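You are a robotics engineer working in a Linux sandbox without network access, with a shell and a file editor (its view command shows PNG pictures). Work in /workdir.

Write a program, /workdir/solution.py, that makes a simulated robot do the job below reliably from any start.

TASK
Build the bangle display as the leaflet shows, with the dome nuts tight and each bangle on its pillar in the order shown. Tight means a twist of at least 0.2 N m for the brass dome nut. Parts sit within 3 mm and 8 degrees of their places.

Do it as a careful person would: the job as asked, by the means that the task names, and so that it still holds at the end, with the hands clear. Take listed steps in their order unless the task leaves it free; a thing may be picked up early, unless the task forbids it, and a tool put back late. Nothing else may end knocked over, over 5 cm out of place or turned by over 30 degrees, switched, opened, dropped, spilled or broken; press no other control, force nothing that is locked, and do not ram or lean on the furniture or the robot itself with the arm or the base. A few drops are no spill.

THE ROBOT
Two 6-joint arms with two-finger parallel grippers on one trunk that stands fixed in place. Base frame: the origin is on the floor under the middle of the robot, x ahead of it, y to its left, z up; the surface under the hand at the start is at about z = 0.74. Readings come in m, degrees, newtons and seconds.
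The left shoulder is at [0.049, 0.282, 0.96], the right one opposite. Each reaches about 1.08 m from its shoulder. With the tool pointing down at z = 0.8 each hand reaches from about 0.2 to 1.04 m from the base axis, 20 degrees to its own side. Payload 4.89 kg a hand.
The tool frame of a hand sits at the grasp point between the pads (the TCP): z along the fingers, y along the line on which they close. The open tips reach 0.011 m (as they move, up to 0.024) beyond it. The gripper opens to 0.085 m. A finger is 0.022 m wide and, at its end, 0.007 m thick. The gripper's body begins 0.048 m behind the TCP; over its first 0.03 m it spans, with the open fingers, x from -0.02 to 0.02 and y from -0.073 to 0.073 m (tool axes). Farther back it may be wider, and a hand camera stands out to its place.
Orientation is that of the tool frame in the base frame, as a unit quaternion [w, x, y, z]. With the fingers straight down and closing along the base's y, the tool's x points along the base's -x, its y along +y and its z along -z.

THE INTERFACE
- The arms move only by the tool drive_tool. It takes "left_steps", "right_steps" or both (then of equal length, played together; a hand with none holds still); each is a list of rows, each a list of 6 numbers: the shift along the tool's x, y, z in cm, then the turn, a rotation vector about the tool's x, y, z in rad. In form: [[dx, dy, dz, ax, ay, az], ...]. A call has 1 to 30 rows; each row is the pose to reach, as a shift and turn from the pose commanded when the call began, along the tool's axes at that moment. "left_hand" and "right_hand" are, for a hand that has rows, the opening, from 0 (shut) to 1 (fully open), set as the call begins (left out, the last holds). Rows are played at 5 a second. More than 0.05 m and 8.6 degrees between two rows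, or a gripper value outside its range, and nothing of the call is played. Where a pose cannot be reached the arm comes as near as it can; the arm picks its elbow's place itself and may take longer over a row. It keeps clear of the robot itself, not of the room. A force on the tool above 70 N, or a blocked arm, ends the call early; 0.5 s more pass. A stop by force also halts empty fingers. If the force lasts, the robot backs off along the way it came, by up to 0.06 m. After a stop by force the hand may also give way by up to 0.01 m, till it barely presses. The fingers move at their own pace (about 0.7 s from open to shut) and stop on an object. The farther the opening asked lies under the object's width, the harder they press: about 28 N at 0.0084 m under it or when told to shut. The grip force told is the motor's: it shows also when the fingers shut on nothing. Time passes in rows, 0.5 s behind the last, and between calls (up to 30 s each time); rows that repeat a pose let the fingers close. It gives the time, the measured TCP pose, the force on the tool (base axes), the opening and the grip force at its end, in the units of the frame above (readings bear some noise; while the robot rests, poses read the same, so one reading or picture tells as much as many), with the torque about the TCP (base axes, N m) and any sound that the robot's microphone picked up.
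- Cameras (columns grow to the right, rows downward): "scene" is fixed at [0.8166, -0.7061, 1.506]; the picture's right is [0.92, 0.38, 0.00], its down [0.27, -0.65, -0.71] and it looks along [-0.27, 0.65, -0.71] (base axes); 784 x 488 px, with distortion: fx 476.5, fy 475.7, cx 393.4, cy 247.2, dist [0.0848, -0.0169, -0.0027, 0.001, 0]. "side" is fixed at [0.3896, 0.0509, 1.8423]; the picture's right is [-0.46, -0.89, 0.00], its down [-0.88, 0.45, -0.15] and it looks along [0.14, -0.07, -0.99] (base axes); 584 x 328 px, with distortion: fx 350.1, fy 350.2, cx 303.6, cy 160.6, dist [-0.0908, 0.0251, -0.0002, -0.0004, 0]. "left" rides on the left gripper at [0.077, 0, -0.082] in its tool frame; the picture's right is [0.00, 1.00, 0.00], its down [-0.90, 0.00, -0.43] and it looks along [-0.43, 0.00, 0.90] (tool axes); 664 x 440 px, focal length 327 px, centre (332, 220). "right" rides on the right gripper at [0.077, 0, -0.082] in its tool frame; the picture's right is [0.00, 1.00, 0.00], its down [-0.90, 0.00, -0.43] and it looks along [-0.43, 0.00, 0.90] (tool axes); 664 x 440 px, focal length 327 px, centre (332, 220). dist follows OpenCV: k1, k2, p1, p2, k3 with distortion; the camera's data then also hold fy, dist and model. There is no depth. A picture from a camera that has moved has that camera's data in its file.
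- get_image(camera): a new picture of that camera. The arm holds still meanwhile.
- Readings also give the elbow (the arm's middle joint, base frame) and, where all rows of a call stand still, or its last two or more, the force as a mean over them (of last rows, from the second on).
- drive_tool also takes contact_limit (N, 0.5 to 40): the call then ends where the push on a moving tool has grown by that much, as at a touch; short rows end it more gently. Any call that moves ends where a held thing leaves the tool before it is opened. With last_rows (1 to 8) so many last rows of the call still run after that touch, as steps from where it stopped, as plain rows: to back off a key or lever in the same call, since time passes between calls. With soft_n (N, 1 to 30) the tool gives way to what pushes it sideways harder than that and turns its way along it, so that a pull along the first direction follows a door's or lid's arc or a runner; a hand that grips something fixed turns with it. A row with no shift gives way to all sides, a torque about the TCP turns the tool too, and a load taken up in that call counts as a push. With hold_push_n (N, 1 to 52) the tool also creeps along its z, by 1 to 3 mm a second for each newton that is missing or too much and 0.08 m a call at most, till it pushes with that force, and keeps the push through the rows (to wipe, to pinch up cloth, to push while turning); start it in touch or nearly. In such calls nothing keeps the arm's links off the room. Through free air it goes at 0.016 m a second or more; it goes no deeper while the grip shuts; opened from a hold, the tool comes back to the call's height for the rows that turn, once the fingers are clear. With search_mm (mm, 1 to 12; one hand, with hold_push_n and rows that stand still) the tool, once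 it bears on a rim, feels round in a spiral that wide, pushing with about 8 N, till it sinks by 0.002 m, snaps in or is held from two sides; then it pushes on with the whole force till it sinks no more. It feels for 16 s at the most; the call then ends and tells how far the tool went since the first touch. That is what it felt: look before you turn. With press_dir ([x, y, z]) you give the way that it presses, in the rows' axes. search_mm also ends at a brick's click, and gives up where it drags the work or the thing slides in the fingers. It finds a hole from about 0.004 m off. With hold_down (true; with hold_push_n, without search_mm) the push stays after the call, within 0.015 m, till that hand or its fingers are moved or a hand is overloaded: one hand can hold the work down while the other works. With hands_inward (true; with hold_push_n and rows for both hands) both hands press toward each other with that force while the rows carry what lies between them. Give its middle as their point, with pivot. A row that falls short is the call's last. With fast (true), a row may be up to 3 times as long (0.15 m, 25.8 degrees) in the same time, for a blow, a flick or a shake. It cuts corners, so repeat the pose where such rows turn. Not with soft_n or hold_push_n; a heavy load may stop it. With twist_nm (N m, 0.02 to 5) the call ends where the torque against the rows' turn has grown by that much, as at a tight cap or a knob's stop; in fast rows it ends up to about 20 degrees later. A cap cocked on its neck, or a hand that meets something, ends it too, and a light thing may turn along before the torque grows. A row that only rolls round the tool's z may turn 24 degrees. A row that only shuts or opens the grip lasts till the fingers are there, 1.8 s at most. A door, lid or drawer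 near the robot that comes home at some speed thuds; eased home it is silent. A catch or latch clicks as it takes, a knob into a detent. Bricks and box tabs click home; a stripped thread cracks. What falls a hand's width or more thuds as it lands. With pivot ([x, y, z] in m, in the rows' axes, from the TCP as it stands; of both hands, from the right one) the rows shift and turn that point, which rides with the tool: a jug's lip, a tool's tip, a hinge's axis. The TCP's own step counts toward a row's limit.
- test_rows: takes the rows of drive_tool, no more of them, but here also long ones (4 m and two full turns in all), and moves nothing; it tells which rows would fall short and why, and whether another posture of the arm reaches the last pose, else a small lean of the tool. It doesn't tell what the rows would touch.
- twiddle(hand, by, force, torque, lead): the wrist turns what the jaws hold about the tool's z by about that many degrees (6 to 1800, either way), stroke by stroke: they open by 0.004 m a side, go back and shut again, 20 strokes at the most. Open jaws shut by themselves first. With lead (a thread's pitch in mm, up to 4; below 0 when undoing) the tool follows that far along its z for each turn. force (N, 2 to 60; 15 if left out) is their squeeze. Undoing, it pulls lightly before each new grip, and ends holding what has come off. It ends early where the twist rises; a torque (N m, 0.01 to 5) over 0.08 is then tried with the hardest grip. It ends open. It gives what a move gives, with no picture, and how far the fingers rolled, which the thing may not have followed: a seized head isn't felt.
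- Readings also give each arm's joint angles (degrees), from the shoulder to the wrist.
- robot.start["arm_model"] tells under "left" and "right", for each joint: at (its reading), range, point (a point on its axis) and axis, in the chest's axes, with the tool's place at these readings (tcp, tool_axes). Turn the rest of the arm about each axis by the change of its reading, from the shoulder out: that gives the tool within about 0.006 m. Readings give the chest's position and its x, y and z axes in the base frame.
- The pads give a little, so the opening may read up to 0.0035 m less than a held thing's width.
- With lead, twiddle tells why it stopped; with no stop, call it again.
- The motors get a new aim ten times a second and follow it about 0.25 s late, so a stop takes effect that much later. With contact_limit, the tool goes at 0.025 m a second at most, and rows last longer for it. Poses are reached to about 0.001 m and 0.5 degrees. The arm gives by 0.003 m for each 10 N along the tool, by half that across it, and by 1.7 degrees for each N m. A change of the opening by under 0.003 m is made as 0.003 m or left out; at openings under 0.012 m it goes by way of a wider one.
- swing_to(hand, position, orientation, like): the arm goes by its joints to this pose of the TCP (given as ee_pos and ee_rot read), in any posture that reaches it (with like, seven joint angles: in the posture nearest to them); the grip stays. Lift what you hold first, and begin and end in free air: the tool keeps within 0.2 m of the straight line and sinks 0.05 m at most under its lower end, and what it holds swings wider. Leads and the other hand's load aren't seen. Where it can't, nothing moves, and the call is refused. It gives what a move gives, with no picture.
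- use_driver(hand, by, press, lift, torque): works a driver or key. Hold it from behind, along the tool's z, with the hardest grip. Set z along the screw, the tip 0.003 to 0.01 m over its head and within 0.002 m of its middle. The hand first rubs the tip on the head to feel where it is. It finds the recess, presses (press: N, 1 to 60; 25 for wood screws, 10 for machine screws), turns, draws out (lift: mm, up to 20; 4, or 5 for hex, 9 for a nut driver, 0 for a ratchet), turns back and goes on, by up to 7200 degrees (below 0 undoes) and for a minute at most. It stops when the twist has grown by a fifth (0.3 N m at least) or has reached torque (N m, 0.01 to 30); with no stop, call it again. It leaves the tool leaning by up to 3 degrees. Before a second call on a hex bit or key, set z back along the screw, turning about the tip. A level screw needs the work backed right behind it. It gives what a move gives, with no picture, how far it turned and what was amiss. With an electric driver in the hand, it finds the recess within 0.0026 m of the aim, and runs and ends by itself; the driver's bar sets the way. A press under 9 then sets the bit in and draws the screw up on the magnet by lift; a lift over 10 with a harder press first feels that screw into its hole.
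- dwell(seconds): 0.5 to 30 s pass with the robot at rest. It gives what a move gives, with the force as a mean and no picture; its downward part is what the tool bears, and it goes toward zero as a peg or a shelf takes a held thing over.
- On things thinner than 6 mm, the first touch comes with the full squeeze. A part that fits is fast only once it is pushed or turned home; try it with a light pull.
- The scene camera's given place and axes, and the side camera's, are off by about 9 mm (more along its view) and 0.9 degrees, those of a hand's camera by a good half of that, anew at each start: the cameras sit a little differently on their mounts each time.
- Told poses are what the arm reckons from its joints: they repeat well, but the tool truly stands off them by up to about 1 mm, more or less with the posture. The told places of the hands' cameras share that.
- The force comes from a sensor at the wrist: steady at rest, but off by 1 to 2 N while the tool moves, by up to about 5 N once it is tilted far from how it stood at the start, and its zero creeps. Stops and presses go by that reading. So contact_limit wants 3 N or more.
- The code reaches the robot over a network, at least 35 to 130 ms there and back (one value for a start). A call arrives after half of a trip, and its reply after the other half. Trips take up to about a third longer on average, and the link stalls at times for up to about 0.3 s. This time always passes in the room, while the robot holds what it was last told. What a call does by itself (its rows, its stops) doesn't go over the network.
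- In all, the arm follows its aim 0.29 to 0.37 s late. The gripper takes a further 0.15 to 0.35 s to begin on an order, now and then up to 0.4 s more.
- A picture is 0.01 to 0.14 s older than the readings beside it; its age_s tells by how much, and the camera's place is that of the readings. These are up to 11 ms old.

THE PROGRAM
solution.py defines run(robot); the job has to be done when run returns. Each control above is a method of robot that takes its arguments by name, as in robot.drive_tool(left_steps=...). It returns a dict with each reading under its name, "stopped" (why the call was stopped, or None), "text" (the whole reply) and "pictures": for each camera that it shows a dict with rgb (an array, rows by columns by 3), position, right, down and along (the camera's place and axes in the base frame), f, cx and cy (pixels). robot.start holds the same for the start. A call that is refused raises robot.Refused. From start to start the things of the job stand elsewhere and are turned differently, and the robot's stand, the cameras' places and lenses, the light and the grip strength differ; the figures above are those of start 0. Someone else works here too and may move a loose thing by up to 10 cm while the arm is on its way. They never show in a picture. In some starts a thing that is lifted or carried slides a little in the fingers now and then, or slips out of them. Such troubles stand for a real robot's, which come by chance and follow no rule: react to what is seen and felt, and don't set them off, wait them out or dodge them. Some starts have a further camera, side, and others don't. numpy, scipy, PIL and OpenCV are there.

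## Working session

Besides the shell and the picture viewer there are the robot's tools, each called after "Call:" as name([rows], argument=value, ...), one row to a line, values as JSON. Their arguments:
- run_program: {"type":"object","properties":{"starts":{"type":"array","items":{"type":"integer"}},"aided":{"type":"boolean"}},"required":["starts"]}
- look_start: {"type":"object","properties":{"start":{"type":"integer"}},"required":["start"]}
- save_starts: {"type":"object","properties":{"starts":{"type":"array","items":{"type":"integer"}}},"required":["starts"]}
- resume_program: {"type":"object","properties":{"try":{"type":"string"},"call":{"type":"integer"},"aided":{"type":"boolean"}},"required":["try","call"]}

Start 0 reads:
time: 0.0
left_ee_pos: [0.555, 0.2442, 1.0824]
left_ee_rot: [0.001, 0.0, 1.0, 0.0]
left_ft_force: [0.0, 0.0, 0.0]
left_ft_torque: [0.0, 0.0, 0.0]
left_opening: 0.0852
left_grip_force: 0.2
left_joint angles: [4.8, 2.7, 0.0, 96.1, 98.9, 90.0, 4.8]
left_elbow: [0.0791, 0.4111, 1.385]
right_ee_pos: [0.6086, -0.1719, 1.0754]
right_ee_rot: [0.0, 0.0, 1.0, -0.001]
right_ft_force: [0.0, 0.0, 0.0]
right_ft_torque: [0.0, 0.0, 0.0]
right_opening: 0.0852
right_grip_force: 0.1
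right_joint angles: [11.5, 13.5, 0.0, 84.7, 98.2, 90.1, 11.5]
right_elbow: [0.1559, -0.3929, 1.3732]
chest position: [0.0, -0.0, 0.9602]
chest axes: [[1.0, -0.0002, 0.0], [0.0002, 1.0, 0.0], [0.0, 0.0, 1.0]]
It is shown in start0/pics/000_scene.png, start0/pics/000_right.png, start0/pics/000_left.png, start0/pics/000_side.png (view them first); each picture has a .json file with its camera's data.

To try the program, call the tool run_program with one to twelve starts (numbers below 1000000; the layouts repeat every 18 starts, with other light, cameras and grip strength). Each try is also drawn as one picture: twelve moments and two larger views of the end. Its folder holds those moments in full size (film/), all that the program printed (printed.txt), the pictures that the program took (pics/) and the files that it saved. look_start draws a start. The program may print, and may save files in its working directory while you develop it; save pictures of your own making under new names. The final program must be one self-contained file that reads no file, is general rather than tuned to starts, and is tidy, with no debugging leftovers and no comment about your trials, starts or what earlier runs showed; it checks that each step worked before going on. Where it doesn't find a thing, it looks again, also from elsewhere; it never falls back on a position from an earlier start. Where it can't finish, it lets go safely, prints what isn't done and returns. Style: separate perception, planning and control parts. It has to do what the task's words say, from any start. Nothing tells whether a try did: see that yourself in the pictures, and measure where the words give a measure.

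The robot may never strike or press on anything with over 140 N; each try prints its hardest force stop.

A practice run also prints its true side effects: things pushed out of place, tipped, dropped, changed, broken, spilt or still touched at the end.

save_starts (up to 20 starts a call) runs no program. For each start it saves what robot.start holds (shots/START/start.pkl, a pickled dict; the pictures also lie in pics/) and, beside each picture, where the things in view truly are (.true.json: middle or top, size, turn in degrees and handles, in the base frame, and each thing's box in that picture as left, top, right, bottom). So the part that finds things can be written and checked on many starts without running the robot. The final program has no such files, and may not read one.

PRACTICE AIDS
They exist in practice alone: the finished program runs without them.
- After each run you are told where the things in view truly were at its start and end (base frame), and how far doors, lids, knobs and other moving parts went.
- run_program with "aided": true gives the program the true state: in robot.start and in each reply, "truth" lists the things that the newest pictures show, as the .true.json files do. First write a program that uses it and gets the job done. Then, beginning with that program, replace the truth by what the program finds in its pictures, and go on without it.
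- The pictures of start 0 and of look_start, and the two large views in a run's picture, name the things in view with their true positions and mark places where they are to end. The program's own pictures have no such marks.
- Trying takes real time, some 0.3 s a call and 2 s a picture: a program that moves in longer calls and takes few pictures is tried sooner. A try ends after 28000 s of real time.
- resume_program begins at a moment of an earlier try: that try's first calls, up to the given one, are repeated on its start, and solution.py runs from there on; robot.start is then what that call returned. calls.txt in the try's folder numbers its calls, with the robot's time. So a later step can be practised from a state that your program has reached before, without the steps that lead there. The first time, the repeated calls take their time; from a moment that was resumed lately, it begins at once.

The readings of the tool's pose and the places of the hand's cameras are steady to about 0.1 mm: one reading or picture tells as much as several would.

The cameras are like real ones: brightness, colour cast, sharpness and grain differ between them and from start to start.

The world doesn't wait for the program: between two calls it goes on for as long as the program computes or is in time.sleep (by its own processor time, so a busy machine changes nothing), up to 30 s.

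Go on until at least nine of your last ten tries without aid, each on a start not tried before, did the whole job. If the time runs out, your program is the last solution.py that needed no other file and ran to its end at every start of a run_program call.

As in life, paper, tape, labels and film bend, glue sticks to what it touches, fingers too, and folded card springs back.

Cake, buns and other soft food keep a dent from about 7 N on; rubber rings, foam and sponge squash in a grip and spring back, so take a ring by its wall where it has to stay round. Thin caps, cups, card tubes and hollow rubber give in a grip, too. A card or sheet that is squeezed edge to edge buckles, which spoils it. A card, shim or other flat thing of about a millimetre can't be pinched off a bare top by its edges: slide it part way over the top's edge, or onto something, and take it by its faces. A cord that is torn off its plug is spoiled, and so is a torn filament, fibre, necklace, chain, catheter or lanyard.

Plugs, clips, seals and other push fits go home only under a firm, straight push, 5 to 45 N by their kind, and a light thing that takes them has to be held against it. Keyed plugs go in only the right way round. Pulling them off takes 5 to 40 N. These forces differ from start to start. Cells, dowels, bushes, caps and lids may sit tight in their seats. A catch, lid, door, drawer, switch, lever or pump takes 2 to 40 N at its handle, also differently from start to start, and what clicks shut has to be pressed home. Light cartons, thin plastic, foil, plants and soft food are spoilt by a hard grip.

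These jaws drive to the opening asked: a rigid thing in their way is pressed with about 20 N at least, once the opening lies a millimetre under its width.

```bash
cd /workdir; ls -laR . | head -50; cat start0/pics/*.json; nproc; free -g; python3 -c "import cv2, scipy, numpy; print(cv2.__version__, scipy.__version__, numpy.__version__)"
```

```text
.:
total 16
drwxr-xr-x  4 agent agent 4096 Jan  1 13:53 .
drwxr-xr-x 22 root  root  4096 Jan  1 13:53 ..
drwxr-xr-x  2 agent agent 4096 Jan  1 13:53 pics
drwxr-xr-x  3 agent agent 4096 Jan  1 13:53 start0

./pics:
total 8
drwxr-xr-x 2 agent agent 4096 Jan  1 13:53 .
drwxr-xr-x 4 agent agent 4096 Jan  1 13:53 ..

./start0:
total 12
drwxr-xr-x 3 agent agent 4096 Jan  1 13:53 .
drwxr-xr-x 4 agent agent 4096 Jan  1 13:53 ..
drwxr-xr-x 2 agent agent 4096 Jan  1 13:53 pics

./start0/pics:
total 1744
drwxr-xr-x 2 agent agent   4096 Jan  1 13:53 .
drwxr-xr-x 3 agent agent   4096 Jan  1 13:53 ..
-rw-r--r-- 1 agent agent    197 Jan  1  1970 000_left.json
-rw-r--r-- 1 agent agent 383974 Jan  1  1970 000_left.png
-rw-r--r-- 1 agent agent    192 Jan  1  1970 000_right.json
-rw-r--r-- 1 agent agent 429778 Jan  1  1970 000_right.png
-rw-r--r-- 1 agent agent    275 Jan  1  1970 000_scene.json
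-rw-r--r-- 1 agent agent 592933 Jan  1  1970 000_scene.png
-rw-r--r-- 1 agent agent    277 Jan  1  1970 000_side.json
-rw-r--r-- 1 agent agent 350891 Jan  1  1970 000_side.png
{"position": [0.4781, 0.2447, 1.1644], "right": [0.0005, 1.0, -0.0006], "down": [0.9019, -0.0002, 0.4318], "along": [0.4318, -0.0007, -0.9019], "f": 326.6, "cx": 332.0, "cy": 220.0, "age_s": 0.031}{"position": [0.5308, -0.172, 1.1571], "right": [0.0011, 1.0, -0.0024], "down": [0.9023, -0.0, 0.431], "along": [0.431, -0.0025, -0.9023], "f": 326.6, "cx": 332.0, "cy": 220.0, "age_s": 0.043}{"position": [0.8166, -0.7061, 1.506], "right": [0.9236, 0.3835, 0.0], "down": [0.2714, -0.6536, -0.7065], "along": [-0.2709, 0.6525, -0.7077], "f": 476.5, "cx": 393.4, "cy": 247.2, "fy": 475.7, "dist": [0.0848, -0.0169, -0.0027, 0.001, 0], "model": "radial", "age_s": 0.082}{"position": [0.3896, 0.0509, 1.8423], "right": [-0.4579, -0.889, 0.0], "down": [-0.8783, 0.4524, -0.1547], "along": [0.1375, -0.0708, -0.988], "f": 350.1, "cx": 303.6, "cy": 160.6, "fy": 350.2, "dist": [-0.0908, 0.0251, -0.0002, -0.0004, 0], "model": "radial", "age_s": 0.057}2
               total        used        free      shared  buff/cache   available
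Mem:               3           0           3           0           0           3
Swap:              0           0           0
4.12.0 1.16.1 2.3.5
```

View /workdir/start0/pics/000_scene.png

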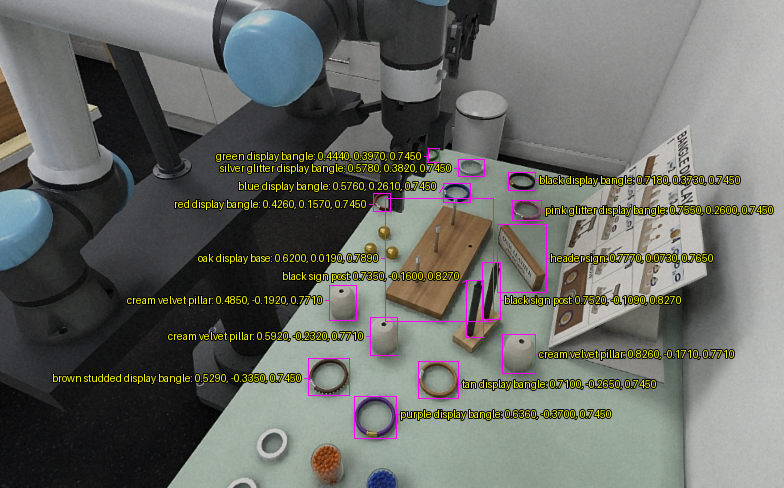

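View /workdir/start0/pics/000_right.png

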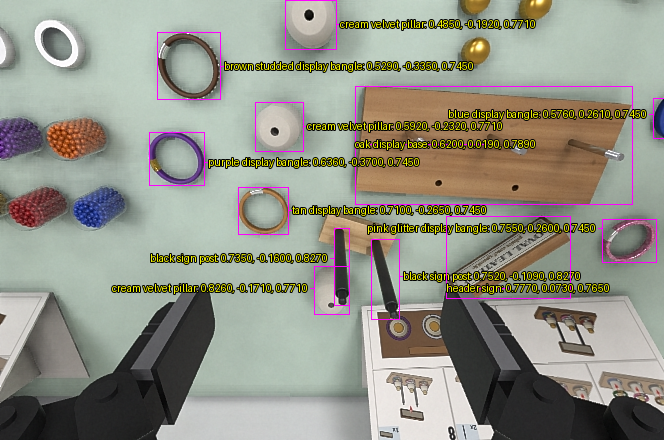

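View /workdir/start0/pics/000_left.png

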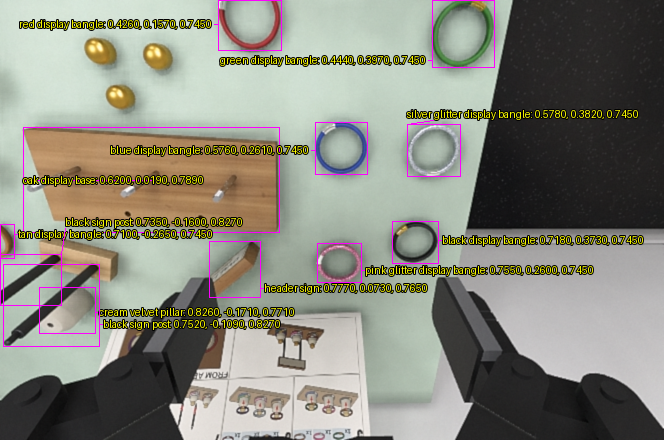

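View /workdir/start0/pics/000_side.png

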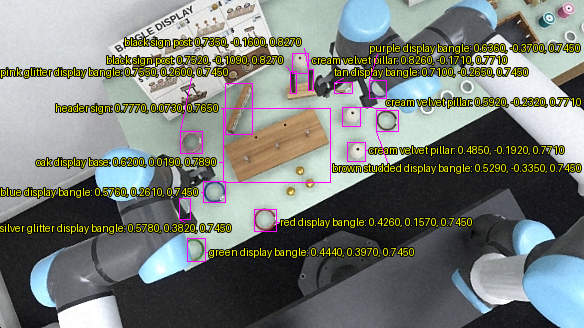

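Call:
save_starts(starts=[0,1,2,3,4,5,6,7,8,9,10,11,12,13,14,15,16,17])

```text
shots/0: start.pkl, pics/000_scene.true.json, pics/000_right.true.json, pics/000_left.true.json, pics/000_side.true.json
shots/1: start.pkl, pics/000_scene.true.json, pics/000_right.true.json, pics/000_left.true.json, pics/000_side.true.json
shots/2: start.pkl, pics/000_scene.true.json, pics/000_right.true.json, pics/000_left.true.json, pics/000_side.true.json
shots/3: start.pkl, pics/000_scene.true.json, pics/000_right.true.json, pics/000_left.true.json, pics/000_side.true.json
shots/4: start.pkl, pics/000_scene.true.json, pics/000_right.true.json, pics/000_left.true.json, pics/000_side.true.json
shots/5: start.pkl, pics/000_scene.true.json, pics/000_right.true.json, pics/000_left.true.json, pics/000_side.true.json
shots/6: start.pkl, pics/000_scene.true.json, pics/000_right.true.json, pics/000_left.true.json, pics/000_side.true.json
shots/7: start.pkl, pics/000_scene.true.json, pics/000_right.true.json, pics/000_left.true.json, pics/000_side.true.json
shots/8: start.pkl, pics/000_scene.true.json, pics/000_right.true.json, pics/000_left.true.json, pics/000_side.true.json
shots/9: start.pkl, pics/000_scene.true.json, pics/000_right.true.json, pics/000_left.true.json, pics/000_side.true.json
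shots/10: start.pkl, pics/000_scene.true.json, pics/000_right.true.json, pics/000_left.true.json, pics/000_side.true.json
shots/11: start.pkl, pics/000_scene.true.json, pics/000_right.true.json, pics/000_left.true.json, pics/000_side.true.json
shots/12: start.pkl, pics/000_scene.true.json, pics/000_right.true.json, pics/000_left.true.json, pics/000_side.true.json
shots/13: start.pkl, pics/000_scene.true.json, pics/000_right.true.json, pics/000_left.true.json, pics/000_side.true.json
shots/14: start.pkl, pics/000_scene.true.json, pics/000_right.true.json, pics/000_left.true.json, pics/000_side.true.json
shots/15: start.pkl, pics/000_scene.true.json, pics/000_right.true.json, pics/000_left.true.json, pics/000_side.true.json
shots/16: start.pkl, pics/000_scene.true.json, pics/000_right.true.json, pics/000_left.true.json, pics/000_side.true.json
shots/17: start.pkl, pics/000_scene.true.json, pics/000_right.true.json, pics/000_left.true.json, pics/000_side.true.json
```

```bash
cd /workdir; ls -la shots/0 shots/0/pics; python3 -c "
import pickle, json
s=pickle.load(open('shots/0/start.pkl','rb'))
for k,v in s.items():
    if k=='pictures':
        for c,p in v.items():
            print(c,{kk:(vv.shape if kk=='rgb' else vv) for kk,vv in p.items()})
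    else: print(k, v)
"; python3 -m json.tool --compact shots/0/pics/000_scene.true.json
```

```text
shots/0:
total 3412
drwxr-xr-x  3 agent agent    4096 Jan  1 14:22 .
drwxr-xr-x 20 agent agent    4096 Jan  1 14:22 ..
drwxr-xr-x  2 agent agent    4096 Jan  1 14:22 pics
-rw-r--r--  1 agent agent 3480612 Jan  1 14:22 start.pkl

shots/0/pics:
total 1732
drwxr-xr-x 2 agent agent   4096 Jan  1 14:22 .
drwxr-xr-x 3 agent agent   4096 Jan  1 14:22 ..
-rw-r--r-- 1 agent agent    197 Jan  1  1970 000_left.json
-rw-r--r-- 1 agent agent 368866 Jan  1  1970 000_left.png
-rw-r--r-- 1 agent agent   2786 Jan  1  1970 000_left.true.json
-rw-r--r-- 1 agent agent    192 Jan  1  1970 000_right.json
-rw-r--r-- 1 agent agent 419230 Jan  1  1970 000_right.png
-rw-r--r-- 1 agent agent   2797 Jan  1  1970 000_right.true.json
-rw-r--r-- 1 agent agent    275 Jan  1  1970 000_scene.json
-rw-r--r-- 1 agent agent 593349 Jan  1  1970 000_scene.png
-rw-r--r-- 1 agent agent   2920 Jan  1  1970 000_scene.true.json
-rw-r--r-- 1 agent agent    277 Jan  1  1970 000_side.json
-rw-r--r-- 1 agent agent 343014 Jan  1  1970 000_side.png
-rw-r--r-- 1 agent agent   2880 Jan  1  1970 000_side.true.json
stopped None
text time: 0.0
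left_ee_pos: [0.555, 0.2442, 1.0824]
left_ee_rot: [0.001, 0.0, 1.0, 0.0]
left_ft_force: [0.0, 0.0, 0.0]
left_ft_torque: [0.0, 0.0, 0.0]
left_opening: 0.0852
left_grip_force: 0.2
left_joint angles: [4.8, 2.7, 0.0, 96.1, 98.9, 90.0, 4.8]
left_elbow: [0.0791, 0.4111, 1.385]
right_ee_pos: [0.6086, -0.1719, 1.0754]
right_ee_rot: [0.0, 0.0, 1.0, -0.001]
right_ft_force: [0.0, 0.0, 0.0]
right_ft_torque: [0.0, 0.0, 0.0]
right_opening: 0.0852
right_grip_force: 0.1
right_joint angles: [11.5, 13.5, 0.0, 84.7, 98.2, 90.1, 11.5]
right_elbow: [0.1559, -0.3929, 1.3732]
chest position: [0.0, -0.0, 0.9602]
chest axes: [[1.0, -0.0002, 0.0], [0.0002, 1.0, 0.0], [0.0, 0.0, 1.0]]
time 0.0
left_ee_pos [0.555, 0.2442, 1.0824]
left_ee_rot [0.001, 0.0, 1.0, 0.0]
left_ft_force [0.0, 0.0, 0.0]
left_ft_torque [0.0, 0.0, 0.0]
left_opening 0.0852
left_grip_force 0.2
left_joint angles [4.8, 2.7, 0.0, 96.1, 98.9, 90.0, 4.8]
left_elbow [0.0791, 0.4111, 1.385]
right_ee_pos [0.6086, -0.1719, 1.0754]
right_ee_rot [0.0, 0.0, 1.0, -0.001]
right_ft_force [0.0, 0.0, 0.0]
right_ft_torque [0.0, 0.0, 0.0]
right_opening 0.0852
right_grip_force 0.1
right_joint angles [11.5, 13.5, 0.0, 84.7, 98.2, 90.1, 11.5]
right_elbow [0.1559, -0.3929, 1.3732]
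chest position [0.0, -0.0, 0.9602]
chest axes [[1.0, -0.0002, 0.0], [0.0002, 1.0, 0.0], [0.0, 0.0, 1.0]]
scene {'position': array([ 0.8166, -0.7061,  1.506 ]), 'right': array([0.9236, 0.3835, 0.    ]), 'down': array([ 0.2714, -0.6536, -0.7065]), 'along': array([-0.2709,  0.6525, -0.7077]), 'f': 476.5, 'cx': 393.4, 'cy': 247.2, 'fy': 475.7, 'dist': array([ 0.0848, -0.0169, -0.0027,  0.001 ,  0.    ]), 'model': 'radial', 'age_s': 0.082, 'rgb': (488, 784, 3)}
right {'position': array([ 0.5308, -0.172 ,  1.1571]), 'right': array([ 0.0011,  1.    , -0.0024]), 'down': array([ 0.9023, -0.    ,  0.431 ]), 'along': array([ 0.431 , -0.0025, -0.9023]), 'f': 326.6, 'cx': 332.0, 'cy': 220.0, 'age_s': 0.043, 'rgb': (440, 664, 3)}
left {'position': array([0.4781, 0.2447, 1.1644]), 'right': array([ 5.e-04,  1.e+00, -6.e-04]), 'down': array([ 9.019e-01, -2.000e-04,  4.318e-01]), 'along': array([ 4.318e-01, -7.000e-04, -9.019e-01]), 'f': 326.6, 'cx': 332.0, 'cy': 220.0, 'age_s': 0.031, 'rgb': (440, 664, 3)}
side {'position': array([0.3896, 0.0509, 1.8423]), 'right': array([-0.4579, -0.889 ,  0.    ]), 'down': array([-0.8783,  0.4524, -0.1547]), 'along': array([ 0.1375, -0.0708, -0.988 ]), 'f': 350.1, 'cx': 303.6, 'cy': 160.6, 'fy': 350.2, 'dist': array([-0.0908,  0.0251, -0.0002, -0.0004,  0.    ]), 'model': 'radial', 'age_s': 0.057, 'rgb': (328, 584, 3)}
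arm_model {'left': {'at': [4.76, 2.7, 0.0, 96.13, 98.92, 90.0, 4.81], 'range': [[-170.0, 170.0], [-95.0, 112.0], [0.0, 0.0], [2.0, 164.0], [-66.0, 273.0], [-170.0, 170.0], [-175.0, 175.0]], 'point': [[0.06, 0.42, 0.0], [0.0485, 0.2825, 0.0], [0.0485, 0.2825, 0.0], [0.0794, 0.4114, 0.4245], [0.4654, 0.3792, 0.3643], [0.4549, 0.2526, 0.3643], [0.5547, 0.2443, 0.2645]], 'axis': [[0.0, 0.0, -1.0], [0.083, 0.9965, 0.0], [0.0, 0.0, 0.0], [0.083, 0.9965, 0.0], [-0.083, -0.9965, 0.0], [0.9965, -0.083, 0.0015], [-0.0015, 0.0001, 1.0]], 'slides': [False, False, False, False, False, False, False], 'tcp': [0.5549, 0.2443, 0.1224], 'tool_axes': [[-1.0, -0.0009, -0.0015], [-0.0009, 1.0, -0.0001], [0.0015, -0.0001, -1.0]]}, 'right': {'at': [11.54, 13.49, 0.0, 84.66, 98.16, 90.12, 11.53], 'range': [[-170.0, 170.0], [-95.0, 112.0], [0.0, 0.0], [2.0, 164.0], [-66.0, 273.0], [-170.0, 170.0], [-175.0, 175.0]], 'point': [[0.06, -0.42, 0.0], [0.0324, -0.2848, 0.0], [0.0324, -0.2848, 0.0], [0.1558, -0.3933, 0.4133], [0.536, -0.3156, 0.3577], [0.5105, -0.1912, 0.3577], [0.6086, -0.1714, 0.2577]], 'axis': [[0.0, 0.0, 1.0], [-0.2001, 0.9798, 0.0], [0.0, 0.0, 0.0], [-0.2001, 0.9798, 0.0], [0.2001, -0.9798, 0.0], [-0.9798, -0.2001, 0.0], [0.0004, -0.002, -1.0]], 'slides': [False, False, False, False, False, False, False], 'tcp': [0.6086, -0.1717, 0.1156], 'tool_axes': [[-1.0, -0.0003, -0.0004], [-0.0003, 1.0, -0.002], [0.0004, -0.002, -1.0]]}}
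{"time_s":0.0,"things":[{"name":"oak display base","centre":[0.62,0.019,0.789],"size":[0.31,0.125,0.098],"yaw":-93.0,"tilt":0,"foot_top_z":[0.74,0.838],"box":[385,198,493,321]},{"name":"cream velvet pillar","centre":[0.485,-0.192,0.771],"size":[0.05,0.05,0.062],"yaw":-142.0,"tilt":0,"foot_top_z":[0.74,0.802],"box":[329,285,356,320]},{"name":"cream velvet pillar","centre":[0.592,-0.232,0.771],"size":[0.05,0.05,0.062],"yaw":-173.0,"tilt":0,"foot_top_z":[0.74,0.802],"box":[370,317,397,355]},{"name":"cream velvet pillar","centre":[0.826,-0.171,0.771],"size":[0.05,0.05,0.062],"yaw":-76.0,"tilt":0,"foot_top_z":[0.74,0.802],"box":[502,334,535,373]},{"name":"black display bangle","centre":[0.718,0.373,0.745],"size":[0.068,0.068,0.011],"yaw":-136.0,"tilt":0,"foot_top_z":[0.74,0.751],"box":[508,172,535,190]},{"name":"tan display bangle","centre":[0.71,-0.265,0.745],"size":[0.068,0.068,0.011],"yaw":-170.0,"tilt":0,"foot_top_z":[0.74,0.751],"box":[418,361,458,398]},{"name":"red display bangle","centre":[0.426,0.157,0.745],"size":[0.068,0.068,0.011],"yaw":-115.0,"tilt":0,"foot_top_z":[0.74,0.751],"box":[373,193,390,211]},{"name":"brown studded display bangle","centre":[0.529,-0.335,0.745],"size":[0.068,0.068,0.011],"yaw":-123.0,"tilt":0,"foot_top_z":[0.74,0.751],"box":[308,358,349,395]},{"name":"pink glitter display bangle","centre":[0.755,0.26,0.745],"size":[0.068,0.068,0.011],"yaw":-108.0,"tilt":0,"foot_top_z":[0.74,0.751],"box":[512,200,541,220]},{"name":"silver glitter display bangle","centre":[0.578,0.382,0.745],"size":[0.068,0.068,0.011],"yaw":6.0,"tilt":0,"foot_top_z":[0.74,0.751],"box":[458,159,484,176]},{"name":"blue display bangle","centre":[0.576,0.261,0.745],"size":[0.068,0.068,0.011],"yaw":-149.0,"tilt":0,"foot_top_z":[0.74,0.751],"box":[443,183,470,202]},{"name":"green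 display bangle","centre":[0.444,0.397,0.745],"size":[0.068,0.068,0.011],"yaw":158.0,"tilt":0,"foot_top_z":[0.74,0.751],"box":[428,148,439,162]},{"name":"purple display bangle","centre":[0.636,-0.37,0.745],"size":[0.068,0.068,0.011],"yaw":-75.0,"tilt":0,"foot_top_z":[0.74,0.751],"box":[354,396,396,438]},{"name":"black sign post","centre":[0.752,-0.109,0.827],"size":[0.014,0.014,0.163],"yaw":-108.0,"tilt":0,"foot_top_z":[0.746,0.909],"box":[482,262,500,319]},{"name":"black sign post","centre":[0.735,-0.16,0.827],"size":[0.014,0.014,0.163],"yaw":-108.0,"tilt":0,"foot_top_z":[0.746,0.909],"box":[466,280,483,337]},{"name":"header sign","centre":[0.777,0.073,0.765],"size":[0.16,0.018,0.05],"yaw":131.0,"tilt":0,"foot_top_z":[0.74,0.79],"box":[497,224,546,292]}]}
```

```bash
cd /workdir; mkdir -p dev v; cat > dev/montage.py <<'E'
import sys, cv2, numpy as np
def montage(files, cols, out, scale=1.0):
    ims=[cv2.imread(f) if isinstance(f,str) else f for f in files]
    h=max(i.shape[0] for i in ims); w=max(i.shape[1] for i in ims)
    rows=(len(ims)+cols-1)//cols
    M=np.zeros((rows*h,cols*w,3),np.uint8)
    for k,i in enumerate(ims):
        r,c=divmod(k,cols); M[r*h:r*h+i.shape[0],c*w:c*w+i.shape[1]]=i
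    if scale!=1: M=cv2.resize(M,None,fx=scale,fy=scale,interpolation=cv2.INTER_AREA if scale<1 else cv2.INTER_CUBIC)
    cv2.imwrite(out,M)
if __name__=='__main__':
    montage(sys.argv[4:],int(sys.argv[1]),sys.argv[3],float(sys.argv[2]))
E
python3 dev/montage.py 2 1 v/a.png shots/{0,1,2,3,4,5}/pics/000_scene.png
python3 dev/montage.py 2 1 v/b.png shots/{6,7,8,9,10,11}/pics/000_scene.png
python3 dev/montage.py 2 1 v/c.png shots/{12,13,14,15,16,17}/pics/000_scene.png
```

```text
(no output)
```

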